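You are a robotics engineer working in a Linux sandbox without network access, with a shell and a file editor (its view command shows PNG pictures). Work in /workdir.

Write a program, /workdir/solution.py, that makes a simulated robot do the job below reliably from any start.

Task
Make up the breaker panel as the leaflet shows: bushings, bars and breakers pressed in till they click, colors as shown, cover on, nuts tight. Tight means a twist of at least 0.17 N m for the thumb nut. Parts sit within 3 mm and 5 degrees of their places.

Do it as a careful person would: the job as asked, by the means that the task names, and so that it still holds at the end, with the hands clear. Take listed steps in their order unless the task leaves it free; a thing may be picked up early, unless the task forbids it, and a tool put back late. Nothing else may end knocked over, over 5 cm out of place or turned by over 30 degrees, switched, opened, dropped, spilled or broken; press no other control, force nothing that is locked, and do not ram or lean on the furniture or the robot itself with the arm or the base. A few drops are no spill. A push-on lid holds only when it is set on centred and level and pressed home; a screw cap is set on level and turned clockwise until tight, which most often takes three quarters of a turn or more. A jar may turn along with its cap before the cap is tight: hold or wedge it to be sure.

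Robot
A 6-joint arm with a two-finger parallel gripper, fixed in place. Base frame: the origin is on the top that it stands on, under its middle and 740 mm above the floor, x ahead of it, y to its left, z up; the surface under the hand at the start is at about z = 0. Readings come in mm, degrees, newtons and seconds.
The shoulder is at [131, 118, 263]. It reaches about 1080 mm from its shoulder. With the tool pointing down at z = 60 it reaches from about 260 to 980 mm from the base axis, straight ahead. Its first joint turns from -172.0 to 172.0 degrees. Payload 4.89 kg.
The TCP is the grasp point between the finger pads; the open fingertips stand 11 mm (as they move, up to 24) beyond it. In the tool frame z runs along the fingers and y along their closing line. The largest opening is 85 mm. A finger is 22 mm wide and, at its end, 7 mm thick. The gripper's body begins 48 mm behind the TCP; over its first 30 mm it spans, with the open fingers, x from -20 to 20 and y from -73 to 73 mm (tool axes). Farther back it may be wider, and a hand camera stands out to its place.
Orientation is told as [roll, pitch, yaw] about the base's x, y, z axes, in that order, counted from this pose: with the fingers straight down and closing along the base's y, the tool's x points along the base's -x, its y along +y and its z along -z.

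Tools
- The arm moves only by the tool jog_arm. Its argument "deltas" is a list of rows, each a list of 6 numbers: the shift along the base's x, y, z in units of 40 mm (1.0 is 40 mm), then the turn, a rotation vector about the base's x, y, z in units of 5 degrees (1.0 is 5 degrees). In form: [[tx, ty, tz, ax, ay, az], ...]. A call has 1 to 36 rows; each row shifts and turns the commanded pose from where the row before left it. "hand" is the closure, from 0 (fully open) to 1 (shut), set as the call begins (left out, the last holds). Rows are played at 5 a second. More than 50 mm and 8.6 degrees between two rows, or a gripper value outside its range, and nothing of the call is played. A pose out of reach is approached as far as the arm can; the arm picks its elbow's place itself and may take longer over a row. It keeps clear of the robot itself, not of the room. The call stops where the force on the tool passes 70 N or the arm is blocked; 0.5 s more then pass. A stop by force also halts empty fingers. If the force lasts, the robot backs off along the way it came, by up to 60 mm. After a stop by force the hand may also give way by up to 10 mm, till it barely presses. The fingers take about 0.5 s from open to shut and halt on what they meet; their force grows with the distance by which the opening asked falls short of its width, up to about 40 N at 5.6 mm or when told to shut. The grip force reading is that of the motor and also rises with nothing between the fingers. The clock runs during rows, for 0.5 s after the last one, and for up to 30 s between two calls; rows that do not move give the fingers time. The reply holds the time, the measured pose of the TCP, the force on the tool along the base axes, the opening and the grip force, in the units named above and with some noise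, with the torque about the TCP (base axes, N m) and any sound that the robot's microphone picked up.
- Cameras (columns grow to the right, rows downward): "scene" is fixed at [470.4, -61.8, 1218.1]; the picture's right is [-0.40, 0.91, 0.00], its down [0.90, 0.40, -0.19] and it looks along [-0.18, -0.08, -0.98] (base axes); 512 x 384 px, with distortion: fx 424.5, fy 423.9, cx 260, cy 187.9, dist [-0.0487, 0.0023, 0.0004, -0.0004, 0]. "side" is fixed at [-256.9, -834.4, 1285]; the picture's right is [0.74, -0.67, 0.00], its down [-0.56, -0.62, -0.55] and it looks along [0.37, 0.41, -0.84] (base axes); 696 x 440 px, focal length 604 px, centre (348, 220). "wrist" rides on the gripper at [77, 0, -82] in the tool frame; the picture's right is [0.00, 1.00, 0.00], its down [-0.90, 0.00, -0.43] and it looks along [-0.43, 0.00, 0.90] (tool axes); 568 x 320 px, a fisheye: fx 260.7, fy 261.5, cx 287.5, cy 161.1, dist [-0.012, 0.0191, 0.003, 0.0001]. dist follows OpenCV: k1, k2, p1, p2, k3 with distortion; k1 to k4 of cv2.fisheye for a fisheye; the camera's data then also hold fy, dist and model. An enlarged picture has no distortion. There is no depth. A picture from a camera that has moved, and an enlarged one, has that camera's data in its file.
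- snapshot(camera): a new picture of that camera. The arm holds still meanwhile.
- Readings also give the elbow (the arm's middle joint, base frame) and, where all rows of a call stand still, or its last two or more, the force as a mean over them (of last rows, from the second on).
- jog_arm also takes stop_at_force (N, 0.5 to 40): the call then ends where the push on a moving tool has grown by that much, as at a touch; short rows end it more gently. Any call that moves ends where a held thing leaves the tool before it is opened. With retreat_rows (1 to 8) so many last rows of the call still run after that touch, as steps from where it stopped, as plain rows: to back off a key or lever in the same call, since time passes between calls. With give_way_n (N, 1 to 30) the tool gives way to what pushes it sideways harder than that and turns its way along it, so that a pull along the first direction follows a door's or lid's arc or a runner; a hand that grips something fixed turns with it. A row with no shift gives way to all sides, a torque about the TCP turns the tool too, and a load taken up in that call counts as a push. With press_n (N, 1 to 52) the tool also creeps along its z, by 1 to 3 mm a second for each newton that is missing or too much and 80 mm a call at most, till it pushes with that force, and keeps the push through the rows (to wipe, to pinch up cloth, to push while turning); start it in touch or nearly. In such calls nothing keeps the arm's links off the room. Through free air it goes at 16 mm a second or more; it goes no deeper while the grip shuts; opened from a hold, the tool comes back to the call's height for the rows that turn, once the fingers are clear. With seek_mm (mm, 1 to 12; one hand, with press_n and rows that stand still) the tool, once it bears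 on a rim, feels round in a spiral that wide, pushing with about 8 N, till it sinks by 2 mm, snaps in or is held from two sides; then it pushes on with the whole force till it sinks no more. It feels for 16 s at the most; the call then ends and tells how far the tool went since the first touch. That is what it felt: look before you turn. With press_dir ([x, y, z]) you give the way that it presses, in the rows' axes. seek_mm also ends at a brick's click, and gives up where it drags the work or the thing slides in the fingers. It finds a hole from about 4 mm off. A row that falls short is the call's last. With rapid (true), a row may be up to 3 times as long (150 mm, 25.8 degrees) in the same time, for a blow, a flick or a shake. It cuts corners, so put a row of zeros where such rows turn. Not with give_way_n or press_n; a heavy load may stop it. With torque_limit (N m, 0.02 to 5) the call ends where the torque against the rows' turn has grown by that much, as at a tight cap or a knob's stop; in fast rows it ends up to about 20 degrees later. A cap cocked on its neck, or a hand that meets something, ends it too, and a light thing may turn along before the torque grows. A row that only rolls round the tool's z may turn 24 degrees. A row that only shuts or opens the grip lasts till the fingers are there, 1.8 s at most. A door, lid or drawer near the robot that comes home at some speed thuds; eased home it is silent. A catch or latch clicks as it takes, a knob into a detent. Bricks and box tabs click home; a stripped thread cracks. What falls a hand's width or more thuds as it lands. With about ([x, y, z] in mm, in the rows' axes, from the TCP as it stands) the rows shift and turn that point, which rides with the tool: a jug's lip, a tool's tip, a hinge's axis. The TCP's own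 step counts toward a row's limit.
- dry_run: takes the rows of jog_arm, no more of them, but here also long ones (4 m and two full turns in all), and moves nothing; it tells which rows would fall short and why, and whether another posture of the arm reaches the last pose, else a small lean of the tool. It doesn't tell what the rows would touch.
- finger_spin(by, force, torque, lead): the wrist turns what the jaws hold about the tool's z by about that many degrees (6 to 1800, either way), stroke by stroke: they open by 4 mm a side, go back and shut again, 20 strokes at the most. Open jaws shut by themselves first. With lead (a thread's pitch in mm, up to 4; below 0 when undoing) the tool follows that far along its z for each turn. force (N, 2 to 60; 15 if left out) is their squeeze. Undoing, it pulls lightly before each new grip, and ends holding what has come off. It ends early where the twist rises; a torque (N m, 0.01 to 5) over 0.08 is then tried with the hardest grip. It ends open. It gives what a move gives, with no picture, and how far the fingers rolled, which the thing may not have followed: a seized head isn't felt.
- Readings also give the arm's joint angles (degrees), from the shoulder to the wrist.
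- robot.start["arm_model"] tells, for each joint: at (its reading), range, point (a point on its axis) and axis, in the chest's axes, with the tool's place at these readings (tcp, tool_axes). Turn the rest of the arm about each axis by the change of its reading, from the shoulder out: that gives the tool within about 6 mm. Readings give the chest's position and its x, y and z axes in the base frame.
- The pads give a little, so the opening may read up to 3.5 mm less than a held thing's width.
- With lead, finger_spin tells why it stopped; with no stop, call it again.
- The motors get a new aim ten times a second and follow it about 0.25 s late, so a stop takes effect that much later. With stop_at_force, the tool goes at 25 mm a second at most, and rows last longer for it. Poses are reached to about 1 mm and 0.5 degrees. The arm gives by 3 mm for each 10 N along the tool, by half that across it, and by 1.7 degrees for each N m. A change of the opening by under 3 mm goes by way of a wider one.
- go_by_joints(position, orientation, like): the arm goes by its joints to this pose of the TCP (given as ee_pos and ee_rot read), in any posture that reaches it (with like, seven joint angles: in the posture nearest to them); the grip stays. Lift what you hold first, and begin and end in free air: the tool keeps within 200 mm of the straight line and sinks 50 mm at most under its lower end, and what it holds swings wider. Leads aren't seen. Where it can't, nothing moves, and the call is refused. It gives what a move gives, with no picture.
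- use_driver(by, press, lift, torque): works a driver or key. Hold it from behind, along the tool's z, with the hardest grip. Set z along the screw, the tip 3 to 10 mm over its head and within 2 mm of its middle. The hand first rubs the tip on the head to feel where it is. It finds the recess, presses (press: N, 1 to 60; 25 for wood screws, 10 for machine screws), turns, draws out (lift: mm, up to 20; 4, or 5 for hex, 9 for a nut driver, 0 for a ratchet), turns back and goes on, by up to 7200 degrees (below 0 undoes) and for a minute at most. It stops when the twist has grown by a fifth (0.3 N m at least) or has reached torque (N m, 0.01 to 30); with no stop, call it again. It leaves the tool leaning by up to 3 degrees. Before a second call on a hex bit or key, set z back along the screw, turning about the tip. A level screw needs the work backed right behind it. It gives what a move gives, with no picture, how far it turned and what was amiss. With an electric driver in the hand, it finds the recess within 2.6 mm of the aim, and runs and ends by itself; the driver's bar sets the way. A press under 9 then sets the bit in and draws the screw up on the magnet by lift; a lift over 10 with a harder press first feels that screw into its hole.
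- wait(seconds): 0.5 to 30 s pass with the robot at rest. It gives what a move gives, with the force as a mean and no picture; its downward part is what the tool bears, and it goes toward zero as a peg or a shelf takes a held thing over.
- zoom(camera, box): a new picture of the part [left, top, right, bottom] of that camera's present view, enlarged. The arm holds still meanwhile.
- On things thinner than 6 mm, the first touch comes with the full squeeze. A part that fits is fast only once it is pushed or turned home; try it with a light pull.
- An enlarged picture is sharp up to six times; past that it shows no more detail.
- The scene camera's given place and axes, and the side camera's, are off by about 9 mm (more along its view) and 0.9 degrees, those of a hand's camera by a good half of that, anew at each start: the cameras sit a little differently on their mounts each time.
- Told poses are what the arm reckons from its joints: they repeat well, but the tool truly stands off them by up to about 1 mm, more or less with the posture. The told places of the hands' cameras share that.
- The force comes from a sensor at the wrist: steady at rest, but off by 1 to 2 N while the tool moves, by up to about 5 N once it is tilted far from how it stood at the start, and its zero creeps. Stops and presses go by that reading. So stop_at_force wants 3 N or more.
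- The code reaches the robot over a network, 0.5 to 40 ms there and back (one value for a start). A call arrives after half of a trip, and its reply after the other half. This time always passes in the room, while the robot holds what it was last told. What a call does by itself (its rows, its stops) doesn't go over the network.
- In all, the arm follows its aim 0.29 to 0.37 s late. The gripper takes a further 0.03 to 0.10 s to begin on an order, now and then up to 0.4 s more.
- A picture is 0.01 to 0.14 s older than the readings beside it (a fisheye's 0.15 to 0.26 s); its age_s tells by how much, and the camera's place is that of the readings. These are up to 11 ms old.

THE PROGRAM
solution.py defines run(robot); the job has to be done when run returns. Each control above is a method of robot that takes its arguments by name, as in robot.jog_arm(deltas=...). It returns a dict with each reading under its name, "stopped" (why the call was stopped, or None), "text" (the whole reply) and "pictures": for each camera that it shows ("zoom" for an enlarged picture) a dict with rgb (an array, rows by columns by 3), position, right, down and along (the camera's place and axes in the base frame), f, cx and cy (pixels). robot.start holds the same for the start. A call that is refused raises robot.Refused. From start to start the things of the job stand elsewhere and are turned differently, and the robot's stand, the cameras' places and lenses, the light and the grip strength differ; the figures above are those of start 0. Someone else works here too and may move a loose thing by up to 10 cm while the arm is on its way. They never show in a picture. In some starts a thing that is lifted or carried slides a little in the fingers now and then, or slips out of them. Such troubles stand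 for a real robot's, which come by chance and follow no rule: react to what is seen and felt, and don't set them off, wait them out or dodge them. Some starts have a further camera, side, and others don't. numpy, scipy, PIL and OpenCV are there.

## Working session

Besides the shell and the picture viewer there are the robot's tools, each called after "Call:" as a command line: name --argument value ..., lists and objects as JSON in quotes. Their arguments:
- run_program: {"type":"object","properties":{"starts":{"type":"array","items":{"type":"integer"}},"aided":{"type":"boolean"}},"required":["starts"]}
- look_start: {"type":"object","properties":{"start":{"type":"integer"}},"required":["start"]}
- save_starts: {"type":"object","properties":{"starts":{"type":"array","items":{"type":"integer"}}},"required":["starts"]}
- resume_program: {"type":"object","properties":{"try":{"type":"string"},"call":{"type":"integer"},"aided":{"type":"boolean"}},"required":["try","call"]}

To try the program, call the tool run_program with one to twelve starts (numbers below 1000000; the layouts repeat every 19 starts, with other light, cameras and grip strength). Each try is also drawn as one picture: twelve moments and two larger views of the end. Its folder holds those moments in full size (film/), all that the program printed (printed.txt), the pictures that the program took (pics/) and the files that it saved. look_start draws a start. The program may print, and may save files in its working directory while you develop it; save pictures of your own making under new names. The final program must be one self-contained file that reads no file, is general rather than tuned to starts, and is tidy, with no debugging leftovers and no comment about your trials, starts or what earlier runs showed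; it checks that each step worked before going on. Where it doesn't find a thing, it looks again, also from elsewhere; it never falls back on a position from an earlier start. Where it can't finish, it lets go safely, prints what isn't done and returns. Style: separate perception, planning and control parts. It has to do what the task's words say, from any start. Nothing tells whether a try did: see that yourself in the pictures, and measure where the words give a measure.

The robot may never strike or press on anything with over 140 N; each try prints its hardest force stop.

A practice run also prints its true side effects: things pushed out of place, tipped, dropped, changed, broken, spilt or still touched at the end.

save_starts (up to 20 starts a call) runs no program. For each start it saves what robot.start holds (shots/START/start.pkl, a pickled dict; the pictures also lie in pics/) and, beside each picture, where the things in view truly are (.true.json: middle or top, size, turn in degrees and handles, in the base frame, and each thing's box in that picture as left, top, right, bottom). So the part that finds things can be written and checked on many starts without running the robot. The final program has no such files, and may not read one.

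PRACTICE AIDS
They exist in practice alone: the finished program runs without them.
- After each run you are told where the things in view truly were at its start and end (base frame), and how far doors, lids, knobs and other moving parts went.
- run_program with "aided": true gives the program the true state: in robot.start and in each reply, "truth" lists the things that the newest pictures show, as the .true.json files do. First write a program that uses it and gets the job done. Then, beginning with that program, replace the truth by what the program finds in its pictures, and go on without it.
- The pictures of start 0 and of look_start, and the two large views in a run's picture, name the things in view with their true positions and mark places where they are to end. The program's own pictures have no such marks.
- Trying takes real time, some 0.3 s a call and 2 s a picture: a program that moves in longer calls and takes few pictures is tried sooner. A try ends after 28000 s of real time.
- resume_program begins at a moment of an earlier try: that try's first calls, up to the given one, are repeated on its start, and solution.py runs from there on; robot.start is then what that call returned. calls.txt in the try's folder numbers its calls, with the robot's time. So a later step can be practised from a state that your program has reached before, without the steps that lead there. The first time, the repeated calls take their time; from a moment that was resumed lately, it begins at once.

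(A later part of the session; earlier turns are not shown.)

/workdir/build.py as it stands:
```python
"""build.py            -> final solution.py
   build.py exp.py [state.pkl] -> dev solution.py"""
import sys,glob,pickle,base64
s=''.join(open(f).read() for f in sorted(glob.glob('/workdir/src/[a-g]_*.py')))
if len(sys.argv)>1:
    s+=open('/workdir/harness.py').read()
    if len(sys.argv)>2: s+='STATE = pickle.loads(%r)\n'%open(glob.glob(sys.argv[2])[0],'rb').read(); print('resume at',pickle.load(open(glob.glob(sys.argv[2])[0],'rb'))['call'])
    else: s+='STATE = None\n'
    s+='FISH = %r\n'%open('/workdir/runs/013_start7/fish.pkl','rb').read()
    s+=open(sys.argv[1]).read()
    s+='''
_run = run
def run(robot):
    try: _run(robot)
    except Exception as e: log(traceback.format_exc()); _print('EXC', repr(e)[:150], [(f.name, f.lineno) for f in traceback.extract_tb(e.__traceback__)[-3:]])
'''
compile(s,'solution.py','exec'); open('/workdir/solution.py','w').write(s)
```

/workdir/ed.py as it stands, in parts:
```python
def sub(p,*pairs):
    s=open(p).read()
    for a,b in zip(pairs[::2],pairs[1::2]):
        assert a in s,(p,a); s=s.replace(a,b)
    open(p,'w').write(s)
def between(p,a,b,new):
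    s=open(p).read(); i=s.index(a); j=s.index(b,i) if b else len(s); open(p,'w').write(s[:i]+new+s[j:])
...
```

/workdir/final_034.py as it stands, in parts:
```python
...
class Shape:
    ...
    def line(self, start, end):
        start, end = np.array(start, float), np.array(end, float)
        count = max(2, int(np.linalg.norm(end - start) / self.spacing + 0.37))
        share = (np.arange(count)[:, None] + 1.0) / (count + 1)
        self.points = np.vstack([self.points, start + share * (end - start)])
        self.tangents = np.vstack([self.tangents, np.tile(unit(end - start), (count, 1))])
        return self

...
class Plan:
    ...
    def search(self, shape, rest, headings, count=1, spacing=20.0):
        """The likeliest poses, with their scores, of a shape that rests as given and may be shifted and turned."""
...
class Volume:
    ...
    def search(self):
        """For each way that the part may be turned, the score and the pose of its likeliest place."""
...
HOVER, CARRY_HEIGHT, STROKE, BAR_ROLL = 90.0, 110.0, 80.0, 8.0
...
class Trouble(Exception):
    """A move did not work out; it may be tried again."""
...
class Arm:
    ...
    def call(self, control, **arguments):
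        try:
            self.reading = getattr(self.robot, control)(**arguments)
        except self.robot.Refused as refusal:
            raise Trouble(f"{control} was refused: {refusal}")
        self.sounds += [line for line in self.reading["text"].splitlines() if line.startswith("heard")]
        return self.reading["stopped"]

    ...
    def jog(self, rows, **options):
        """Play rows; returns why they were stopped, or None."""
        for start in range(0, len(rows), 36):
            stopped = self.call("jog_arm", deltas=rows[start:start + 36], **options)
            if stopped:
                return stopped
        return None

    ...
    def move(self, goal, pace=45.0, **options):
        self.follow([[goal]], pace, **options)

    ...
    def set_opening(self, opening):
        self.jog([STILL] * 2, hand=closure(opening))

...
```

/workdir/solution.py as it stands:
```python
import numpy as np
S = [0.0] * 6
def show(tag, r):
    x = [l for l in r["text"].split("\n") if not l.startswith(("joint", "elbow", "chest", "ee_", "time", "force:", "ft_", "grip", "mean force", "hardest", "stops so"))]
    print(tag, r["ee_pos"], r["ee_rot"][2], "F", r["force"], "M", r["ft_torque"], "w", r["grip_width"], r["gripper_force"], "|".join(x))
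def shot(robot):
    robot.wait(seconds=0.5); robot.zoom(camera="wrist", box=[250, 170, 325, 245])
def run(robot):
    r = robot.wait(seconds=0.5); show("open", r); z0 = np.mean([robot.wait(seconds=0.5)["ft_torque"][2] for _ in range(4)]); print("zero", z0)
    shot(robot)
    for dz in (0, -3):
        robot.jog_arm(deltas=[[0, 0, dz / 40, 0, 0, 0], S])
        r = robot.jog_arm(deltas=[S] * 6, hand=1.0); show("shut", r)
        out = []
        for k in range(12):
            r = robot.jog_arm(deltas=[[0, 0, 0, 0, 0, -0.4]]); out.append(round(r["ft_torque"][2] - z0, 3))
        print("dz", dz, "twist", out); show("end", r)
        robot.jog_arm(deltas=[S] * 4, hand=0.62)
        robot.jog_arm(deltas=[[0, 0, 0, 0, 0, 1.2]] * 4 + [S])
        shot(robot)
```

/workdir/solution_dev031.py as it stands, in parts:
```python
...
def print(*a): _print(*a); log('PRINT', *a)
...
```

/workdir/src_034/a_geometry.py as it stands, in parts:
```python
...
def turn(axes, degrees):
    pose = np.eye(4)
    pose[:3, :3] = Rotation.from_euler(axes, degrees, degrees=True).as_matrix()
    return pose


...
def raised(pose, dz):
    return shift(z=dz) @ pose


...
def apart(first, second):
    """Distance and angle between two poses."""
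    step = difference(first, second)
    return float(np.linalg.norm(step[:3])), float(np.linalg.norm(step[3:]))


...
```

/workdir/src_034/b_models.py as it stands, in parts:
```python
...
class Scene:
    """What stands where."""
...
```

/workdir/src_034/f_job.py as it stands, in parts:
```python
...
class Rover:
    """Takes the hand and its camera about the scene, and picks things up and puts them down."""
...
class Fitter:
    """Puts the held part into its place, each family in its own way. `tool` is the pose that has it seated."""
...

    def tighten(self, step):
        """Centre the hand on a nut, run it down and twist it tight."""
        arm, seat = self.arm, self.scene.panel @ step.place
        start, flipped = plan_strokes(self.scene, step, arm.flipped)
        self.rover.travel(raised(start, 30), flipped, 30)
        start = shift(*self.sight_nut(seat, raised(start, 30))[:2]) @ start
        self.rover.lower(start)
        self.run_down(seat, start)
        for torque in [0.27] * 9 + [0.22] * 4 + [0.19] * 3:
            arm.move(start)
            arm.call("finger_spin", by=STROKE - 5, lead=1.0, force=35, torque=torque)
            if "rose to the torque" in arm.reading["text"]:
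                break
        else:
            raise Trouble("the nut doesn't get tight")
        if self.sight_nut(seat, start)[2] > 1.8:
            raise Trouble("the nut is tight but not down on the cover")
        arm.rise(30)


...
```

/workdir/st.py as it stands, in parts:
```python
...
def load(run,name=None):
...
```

```bash
cd /workdir && cp solution.py exp_twist.py && cp final_034.py solution.py && python - <<'E'
import glob,re,cv2,numpy as np,pickle
z=sorted(glob.glob('runs/035_start74/pics/*_zoom.png'),key=lambda f:int(re.search(r'(\d+)_zoom',f)[1]))[-3:]
cv2.imwrite('o.png',np.hstack([cv2.resize(cv2.imread(f),(400,400)) for f in z]))
res={}
for d in sorted(glob.glob('runs/0[23]*_start*')):
    n=int(d.split('start')[1]); fs=sorted(glob.glob(d+'/z*.pkl'))
    if n in res or len(fs)<14: continue
    g=[]
    for f in fs[16:60:1]:
        try: p=pickle.load(open(f,'rb'))
        except Exception: continue
        if 'in_hand' in p.get('who',''): g.append(p['last']['gripper_force'])
        if len(g)>2: break
    if g: res[n]=round(float(np.median(g)),1)
print(len(res),sorted(res.values())); print(sorted(res.items(),key=lambda x:x[1])[:8])
E
```

```text
48 [15.6, 21.7, 22.2, 22.7, 23.1, 23.8, 23.9, 24.5, 24.8, 24.8, 24.9, 24.9, 25.1, 25.4, 25.6, 26.0, 26.7, 26.8, 27.0, 27.1, 27.7, 29.0, 29.7, 30.5, 30.7, 31.7, 31.8, 32.4, 32.6, 33.1, 33.8, 33.9, 34.2, 34.4, 34.7, 36.0, 36.4, 36.9, 37.0, 37.3, 37.9, 38.9, 39.8, 41.9, 42.7, 43.8, 44.1, 44.8]
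[(48, 15.6), (37, 21.7), (24, 22.2), (49, 22.7), (59, 23.1), (30, 23.8), (46, 23.9), (35, 24.5)]
```

View /workdir/o.png

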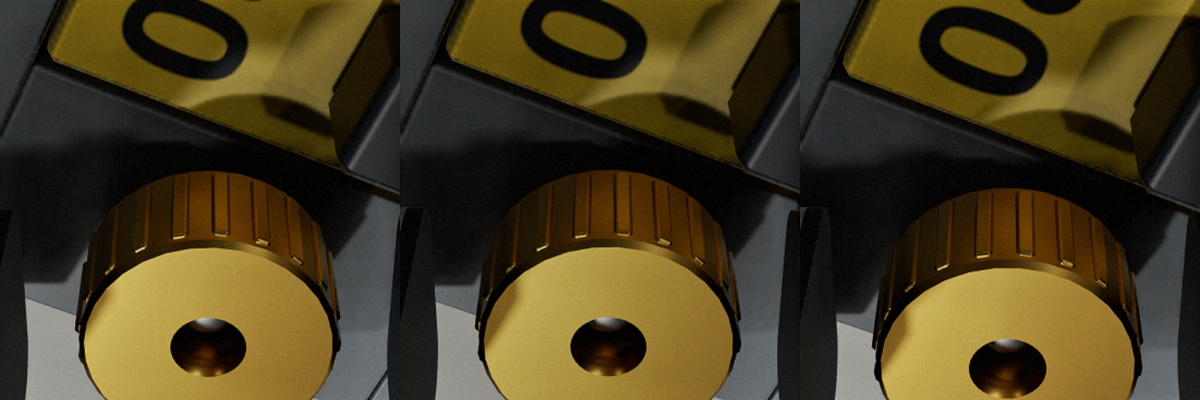

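```bash
cd /workdir && for n in 37 49 59 46 48 35 53; do for d in runs/0[23]*_start$n; do [ -f $d/log.txt ] && echo $d $(grep " fin tighten" $d/log.txt | sed -E 's/.*torque: ([0-9.]+)\}.*/\1 &/' | awk '{printf "%s%s ",$1,(/rose to/?"*":"")}'); done; done; grep -m3 -n "set_opening<grasp" runs/030_start48/log.txt | cut -c1-200
cat > solution.py <<'E'
import numpy as np
from scipy.spatial.transform import Rotation as R
S = [0.0] * 6
def extra(r):
    return "|".join(l for l in r["text"].split("\n") if not l.startswith(("joint", "elbow", "chest", "ee_", "time", "force:", "ft_", "grip", "mean force", "hardest", "stops so")))[:130]
def run(robot):
    r0 = robot.wait(seconds=0.5); p0 = np.array(r0["ee_pos"]); y0 = r0["ee_rot"][2]
    def home(r, yaw=0):
        r = robot.jog_arm(deltas=[S] * 3, hand=0.62)
        d = np.r_[(p0 - r["ee_pos"]) / 40, (R.from_euler("xyz", [r0["ee_rot"][0], r0["ee_rot"][1], y0 + yaw], degrees=True) * R.from_euler("xyz", r["ee_rot"], degrees=True).inv()).as_rotvec(degrees=True) / 5]
        return robot.jog_arm(deltas=[(d / 12).tolist()] * 12 + [S])
    r = r0
    for lim in (0.22, 0.19):
        for step, n in ((0.4, 30), (1.2, 10)):
            for yaw in (0, -7):
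                r = home(r, yaw); z = r["ft_torque"][2]
                robot.jog_arm(deltas=[S] * 4, hand=1.0)
                r = robot.jog_arm(deltas=[[0, 0, 0, 0, 0, -step]] * n, torque_limit=lim)
                print("jog", lim, step, yaw, "turned %.0f" % (y0 + yaw - r["ee_rot"][2]), "Mz %.2f" % (r["ft_torque"][2] - z), r["stopped"] and r["stopped"][:90])
    for force in (35, 60):
        out = []
        for k in range(5):
            r = home(r); r = robot.finger_spin(by=75, lead=1.0, force=force, torque=0.19); out.append(int("rose to the torque" in r["text"]))
        print("spin 0.19 force", force, out)
    home(r)
E
```

```text
runs/026_start37
runs/028_start49
runs/029_start49
runs/030_start49
runs/031_start59
runs/028_start46
runs/029_start46
runs/030_start46
runs/028_start48 0.27 0.27 0.27 0.27 0.27* 0.27 0.27 0.27 0.27*
runs/030_start48
runs/025_start35
runs/031_start53 0.27 0.27 0.27 0.27 0.27 0.27* 0.27 0.27 0.27 0.27 0.27 0.27 0.27 0.27 0.27 0.27 0.27 0.27 0.22*
79:86 jog set_opening<grasp<pick<fit {deltas: 2, hand: 1.0} t116 [128.0, -396.0, 40.1] [-0.1, 0.2, 89.9] F [-0.01, 0.17, -0.08] M [0.0, 0.0, -0.02] w 9.2 
80:87 jog set_opening<grasp<pick<fit {deltas: 2, hand: 0.85} t117 [128.0, -396.1, 40.1] [-0.1, 0.2, 89.9] F [-0.04, 0.15, -0.14] M [-0.01, 0.0, -0.01] w 13.3 
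82:89 jog set_opening<grasp<pick<fit {deltas: 2, hand: 1.0} t120 [128.4, -396.1, 36.3] [0.4, 0.1, 90.4] F [0.25, -0.05, 0.9] M [0.0, 0.01, 0.0] w 8.8 
```

Call:
resume_program --try "034_start74" --call 1190

```text
start 74: the program ran to its end; ended at 2197 s after 65 calls; force stops 0; side effects: none; picture: runs/036_start74/film.png
truly, at the start (base frame, mm): panel cover middle [299.0, 207.0, 12.0], turned -88.0 degrees; feeder bushing middle [560.0, 255.0, 11.0], turned -91.0 degrees; cable bushing middle [444.0, 260.0, 11.0], turned -110.0 degrees; cable bushing middle [503.0, 42.0, 11.0], turned -87.0 degrees; cable bushing middle [558.0, 61.0, 11.0], turned -54.0 degrees; cable bushing middle [446.0, 58.0, 11.0], turned -113.0 degrees; neutral bar middle [136.0, -387.0, 11.0], turned -55.0 degrees; ground bar middle [164.0, -538.0, 11.0], turned -94.0 degrees; main breaker middle [415.0, -412.0, 37.0], turned -84.0 degrees; red breaker middle [398.0, -636.0, 37.0], turned -56.0 degrees; yellow breaker middle [316.0, -418.0, 37.0], turned -81.0 degrees; blue breaker middle [292.0, -690.0, 37.0], turned -111.0 degrees; white breaker middle [281.0, -517.0, 37.0], turned -86.0 degrees; yellow breaker middle [297.0, -595.0, 37.0], turned -90.0 degrees; green breaker middle [289.0, -467.0, 37.0], turned -95.0 degrees; blue breaker middle [424.0, -482.0, 37.0], turned -112.0 degrees
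truly, at the end (base frame, mm): panel cover middle [301.0, -190.0, 97.0], turned -90.0 degrees; main breaker middle [294.0, -76.0, 64.0], turned -90.0 degrees; red breaker middle [294.0, -126.0, 64.0], turned -90.0 degrees; yellow breaker middle [294.0, -164.0, 64.0], turned -90.0 degrees; blue breaker middle [294.0, -291.0, 64.0], turned -90.0 degrees; white breaker middle [294.0, -215.0, 64.0], turned -90.0 degrees; yellow breaker middle [294.0, -317.0, 64.0], turned -90.0 degrees; green breaker middle [294.0, -266.0, 64.0], turned -90.0 degrees; blue breaker middle [294.0, -190.0, 64.0], turned -90.0 degrees; yellow breaker middle [294.0, -241.0, 64.0], turned -90.0 degrees; thumb nut middle [294.0, -37.0, 95.0], turned -159.0 degrees; thumb nut middle [294.0, -343.0, 95.0], turned 140.0 degrees; panel leaflet middle [577.0, -210.0, 133.0], turned -87.0 degrees
jog 0.22 0.4 0 turned 4 Mz 0.01 stopped in row 3: the torque grew by the amount asked; the commanded pose is now the measu
jog 0.22 0.4 -7 turned 28 Mz 0.01 stopped in row 15: the torque grew by the amount asked; the commanded pose is now the meas
jog 0.22 1.2 0 turned 3 Mz -0.03 stopped in row 3: the torque grew by the amount asked; the commanded pose is now the measu
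jog 0.22 1.2 -7 turned 27 Mz -0.01 stopped in row 7: the torque grew by the amount asked; the commanded pose is now the measu
jog 0.19 0.4 0 turned 3 Mz -0.03 stopped in row 3: the torque grew by the amount asked; the commanded pose is now the measu
jog 0.19 0.4 -7 turned 28 Mz 0.02 stopped in row 15: the torque grew by the amount asked; the commanded pose is now the meas
jog 0.19 1.2 0 turned 3 Mz -0.05 stopped in row 3: the torque grew by the amount asked; the commanded pose is now the measu
jog 0.19 1.2 -7 turned 28 Mz -0.01 stopped in row 7: the torque grew by the amount asked; the commanded pose is now the measu
spin 0.19 force 35 [1, 1, 1, 1, 1]
spin 0.19 force 60 [1, 1, 1, 1, 1]
```

```bash
cd /workdir && cp final_034.py solution.py && python - <<'E'
from ed import *
sub(F,'''    def tighten(self, step):
''','''    def spin(self, start, torque):
        """One stroke on a nut; true if the twist rose to a torque."""
        self.arm.move(start)
        self.arm.call("finger_spin", by=STROKE - 5, lead=1.0, force=35, torque=torque)
        return "rose to the torque" in self.arm.reading["text"]

    def wrench(self, start, torque):
        """One slow stroke with the hardest grip, for fingers that slip on a nut; true if the twist rose to a torque."""
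        self.arm.move(start)
        self.arm.set_opening(0)
        stopped = self.arm.jog([[0, 0, 0, 0, 0, -0.6]] * int((STROKE - 5) / 3), torque_limit=torque)
        self.arm.set_opening(32)
        return "torque grew" in (stopped or "")

    def tighten(self, step):
''')
between(F,'        for torque in [0.27] * 9','            raise Trouble("the nut doesn\'t get tight")','''        strokes = [(self.spin, 0.27)] * 9 + [(self.wrench, 0.22)] * 8 + [(self.wrench, 0.19)] * 3
        if not any(stroke(start, torque) for stroke, torque in strokes):
''')
sub(E,'''        self.sounds += [line for line in self.reading["text"].splitlines() if line.startswith("heard")]
''','''        for line in self.reading["text"].splitlines():
            if line.startswith("heard"):
                self.sounds.append(line)
            elif "leant on" in line:
                print(line)
''')
E
sed -n '/    def spin(self/,/arm.rise(30)/p' src/f_job.py; grep -n "SAVED\|PLAN_RELOC" runs/031_start53/log.txt | head -5 | cut -c1-220; sed '$d' e10.py > e11.py; echo "SKIP, PDROP, LIMIT, SPAN = [(0, 1)], 0, 900, (0.35, 1.0)" >> e11.py; python build.py e11.py 'runs/031_start53/state_a2.pkl'
```

```text
    def spin(self, start, torque):
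        """One stroke on a nut; true if the twist rose to a torque."""
        self.arm.move(start)
        self.arm.call("finger_spin", by=STROKE - 5, lead=1.0, force=35, torque=torque)
        return "rose to the torque" in self.arm.reading["text"]

    def wrench(self, start, torque):
        """One slow stroke with the hardest grip, for fingers that slip on a nut; true if the twist rose to a torque."""
        self.arm.move(start)
        self.arm.set_opening(0)
        stopped = self.arm.jog([[0, 0, 0, 0, 0, -0.6]] * int((STROKE - 5) / 3), torque_limit=torque)
        self.arm.set_opening(32)
        return "torque grew" in (stopped or "")

    def tighten(self, step):
        """Centre the hand on a nut, run it down and twist it tight."""
        arm, seat = self.arm, self.scene.panel @ step.place
        start, flipped = plan_strokes(self.scene, step, arm.flipped)
        self.rover.travel(raised(start, 30), flipped, 30)
        start = shift(*self.sight_nut(seat, raised(start, 30))[:2]) @ start
        self.rover.lower(start)
        self.run_down(seat, start)
        strokes = [(self.spin, 0.27)] * 9 + [(self.wrench, 0.22)] * 8 + [(self.wrench, 0.19)] * 3
        if not any(stroke(start, torque) for stroke, torque in strokes):
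            raise Trouble("the nut doesn't get tight")
        if self.sight_nut(seat, start)[2] > 1.8:
            raise Trouble("the nut is tight but not down on the cover")
        arm.rise(30)
55:SAVED a1 at call 65 real 169
76:SAVED a2 at call 85 real 226
149:   PLAN_RELOCATION ('feeder bushing [466.9 193.6  17. ] up [-0.98  0.02  0.19] h 146 s 0.77', (np.float64(32.0), False, '[462.22 185.51  38.98] [ 22.6   0.  -43.2]', '[453.95 303.38  26.78] [ -0.   58.  170.9]', arra
162:SAVED a3 at call 183 real 503
201:SAVED a4 at call 224 real 602
resume at 85
```

```bash
cd /workdir && cp solution.py dev53.py && python build.py && cat >> solution.py <<'E'


def run(robot):
    arm = Arm.__new__(Arm); arm.robot = robot; arm.reading = robot.wait(seconds=0.5); arm.sounds = []; arm.offset = np.zeros(3); arm.load = None
    fitter = Fitter(Rover(arm, Scene())); start = arm.pose
    for dz, spin in ((0, 0), (0, -9), (0, -18), (0, 0), (30, 0)):
        here = raised(start, dz) @ turn("z", -spin)
        ok = fitter.wrench(here, 0.22 if dz == 0 else 0.19)
        print("in air" if dz else "on nut", spin, ok, "turned %.0f" % apart(here, arm.pose)[1], arm.reading["force"], arm.opening, arm.sounds)
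        arm.move(raised(start, dz))
E
```

```text
(no output)
```

Call:
resume_program --try "034_start74" --call 1190

```text
start 74: the program ran to its end; ended at 1987 s after 26 calls; force stops 0; side effects: none; picture: runs/037_start74/film.png
truly, at the start (base frame, mm): panel cover middle [299.0, 207.0, 12.0], turned -88.0 degrees; feeder bushing middle [560.0, 255.0, 11.0], turned -91.0 degrees; cable bushing middle [444.0, 260.0, 11.0], turned -110.0 degrees; cable bushing middle [503.0, 42.0, 11.0], turned -87.0 degrees; cable bushing middle [558.0, 61.0, 11.0], turned -54.0 degrees; cable bushing middle [446.0, 58.0, 11.0], turned -113.0 degrees; neutral bar middle [136.0, -387.0, 11.0], turned -55.0 degrees; ground bar middle [164.0, -538.0, 11.0], turned -94.0 degrees; main breaker middle [415.0, -412.0, 37.0], turned -84.0 degrees; red breaker middle [398.0, -636.0, 37.0], turned -56.0 degrees; yellow breaker middle [316.0, -418.0, 37.0], turned -81.0 degrees; blue breaker middle [292.0, -690.0, 37.0], turned -111.0 degrees; white breaker middle [281.0, -517.0, 37.0], turned -86.0 degrees; yellow breaker middle [297.0, -595.0, 37.0], turned -90.0 degrees; green breaker middle [289.0, -467.0, 37.0], turned -95.0 degrees; blue breaker middle [424.0, -482.0, 37.0], turned -112.0 degrees
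truly, at the end (base frame, mm): panel cover middle [301.0, -190.0, 97.0], turned -90.0 degrees; main breaker middle [294.0, -76.0, 64.0], turned -90.0 degrees; red breaker middle [294.0, -126.0, 64.0], turned -90.0 degrees; yellow breaker middle [294.0, -164.0, 64.0], turned -90.0 degrees; blue breaker middle [294.0, -291.0, 64.0], turned -90.0 degrees; white breaker middle [294.0, -215.0, 64.0], turned -90.0 degrees; yellow breaker middle [294.0, -317.0, 64.0], turned -90.0 degrees; green breaker middle [294.0, -266.0, 64.0], turned -90.0 degrees; blue breaker middle [294.0, -190.0, 64.0], turned -90.0 degrees; yellow breaker middle [294.0, -241.0, 64.0], turned -90.0 degrees; thumb nut middle [294.0, -37.0, 95.0], turned -159.0 degrees; thumb nut middle [294.0, -343.0, 95.0], turned 143.0 degrees; panel leaflet middle [577.0, -210.0, 133.0], turned -87.0 degrees
on nut 0 True turned 34 [0.1, -0.5, 0.5] 31.5 []
on nut -9 True turned 26 [0.0, -0.5, 0.4] 31.5 []
on nut -18 True turned 16 [-0.1, -0.5, 0.3] 31.5 []
on nut 0 True turned 6 [0.4, -0.6, 1.3] 31.5 []
in air 0 False turned 75 [0.3, -1.1, 0.5] 31.8 []
```

```bash
cd /workdir && cp dev53.py solution.py
```

```text
(no output)
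```

Call:
resume_program --try "031_start53" --call 85

```text
start 53: the program ran to its end; ended at 395 s after 152 calls; force stops 0; side effects: none; picture: runs/038_start53/film.png
truly, at the start (base frame, mm): panel cover middle [277.0, 202.0, 12.0], turned -96.0 degrees; feeder bushing middle [561.0, 257.0, 11.0], turned -70.0 degrees; cable bushing middle [474.0, 212.0, 11.0], turned -122.0 degrees; cable bushing middle [490.0, 114.0, 11.0], turned -97.0 degrees; cable bushing middle [434.0, 130.0, 11.0], turned -87.0 degrees; cable bushing middle [452.0, 59.0, 11.0], turned -110.0 degrees; neutral bar middle [88.0, -386.0, 11.0], turned -93.0 degrees; ground bar middle [137.0, -582.0, 11.0], turned -92.0 degrees; main breaker middle [416.0, -435.0, 37.0], turned -79.0 degrees; red breaker middle [423.0, -644.0, 37.0], turned -96.0 degrees; yellow breaker middle [277.0, -427.0, 37.0], turned -97.0 degrees; blue breaker middle [286.0, -669.0, 37.0], turned -117.0 degrees; white breaker middle [302.0, -518.0, 37.0], turned -89.0 degrees; yellow breaker middle [314.0, -607.0, 37.0], turned -94.0 degrees; green breaker middle [285.0, -474.0, 37.0], turned -90.0 degrees; blue breaker middle [459.0, -507.0, 37.0], turned -89.0 degrees
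truly, at the end (base frame, mm): panel cover middle [277.0, 202.0, 12.0], turned -96.0 degrees; feeder bushing middle [368.0, -75.0, 24.0], turned -124.0 degrees; cable bushing middle [478.0, 224.0, 11.0], turned -127.0 degrees; cable bushing middle [493.0, 114.0, 11.0], turned -100.0 degrees; cable bushing middle [434.0, 130.0, 11.0], turned -87.0 degrees; cable bushing middle [452.0, 59.0, 11.0], turned -110.0 degrees; neutral bar middle [88.0, -386.0, 11.0], turned -93.0 degrees; ground bar middle [137.0, -582.0, 11.0], turned -92.0 degrees; main breaker middle [416.0, -435.0, 37.0], turned -79.0 degrees; red breaker middle [423.0, -644.0, 37.0], turned -96.0 degrees; yellow breaker middle [277.0, -427.0, 37.0], turned -97.0 degrees; blue breaker middle [286.0, -669.0, 37.0], turned -117.0 degrees; white breaker middle [302.0, -518.0, 37.0], turned -89.0 degrees; yellow breaker middle [314.0, -607.0, 37.0], turned -94.0 degrees; green breaker middle [285.0, -474.0, 37.0], turned -90.0 degrees; blue breaker middle [459.0, -507.0, 37.0], turned -89.0 degrees
The panel is made up.
```

```bash
cd /workdir && python build.py && d=$(ls -d runs/*_start53 | tail -1) && echo $d leant: $(grep -c leant $d/log.txt) && grep "PLAN_RELOC\|PRINT\|set_down" $d/log.txt | cut -c1-260
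```

```text
runs/038_start53 leant: 0
   PLAN_RELOCATION ('feeder bushing [467.  193.5  16.9] up [0.82 0.54 0.19] h -113 s 0.73', (np.float64(32.0), True, '[462.65 185.82  39.07] [ 21.2   0.  -42.9]', '[453.73 297.81  26.62] [   0.    58.5 -174.1]', array([0.33, 0.07, 0.94]))) 2.6s
184 jog touch<set_down<put_down<relocate {deltas: 25, stop_at_force: 6} t295 [453.6, 298.1, 40.8] [-0.3, 58.7, -174.2] F [0.3, -1.2, 1.1] M [-0.02, 0.16, 0.19] w 32.9 
185 jog touch<set_down<put_down<relocate {deltas: 16, stop_at_force: 4} t299 [453.4, 298.4, 24.9] [-0.3, 58.7, -174.7] F [0.1, -1.1, 1.8] M [-0.01, 0.16, 0.18] w 32.9 stopped in row 16: the force on the tool changed by as much as was asked; the commanded pose 
186 jog set_opening<let_go<set_down<put_down {deltas: 2, hand: 0.45} t300 [453.3, 298.4, 24.8] [-0.3, 58.7, -174.7] F [0.22, -1.21, 1.54] M [-0.02, 0.21, 0.18] w 46.6 
187 jog touch<let_go<set_down<put_down {deltas: 27, stop_at_force: 12} t306 [453.4, 298.3, 126.1] [-0.3, 58.7, -174.7] F [0.5, -1.3, 0.9] M [-0.01, 0.12, 0.18] w 46.6 
PRINT The panel is made up.
```

```bash
cd /workdir && python build.py && cp solution.py final_039.py && cp -r src src_039 && diff final_034.py solution.py | grep -c '^[<>]'; tail -12 solution.py
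```

```text
28
            self.complete(step)


def run(robot):
    job = Job(robot)
    try:
        job.carry_out()
    except Exception as failure:
        print(f"stopped: {failure}")
    job.attempt(job.withdraw)
    undone = "; ".join(map(str, job.open_steps)) if job.steps else "everything"
    print(f"Not done: {undone}" if undone else "The panel is made up.")
```

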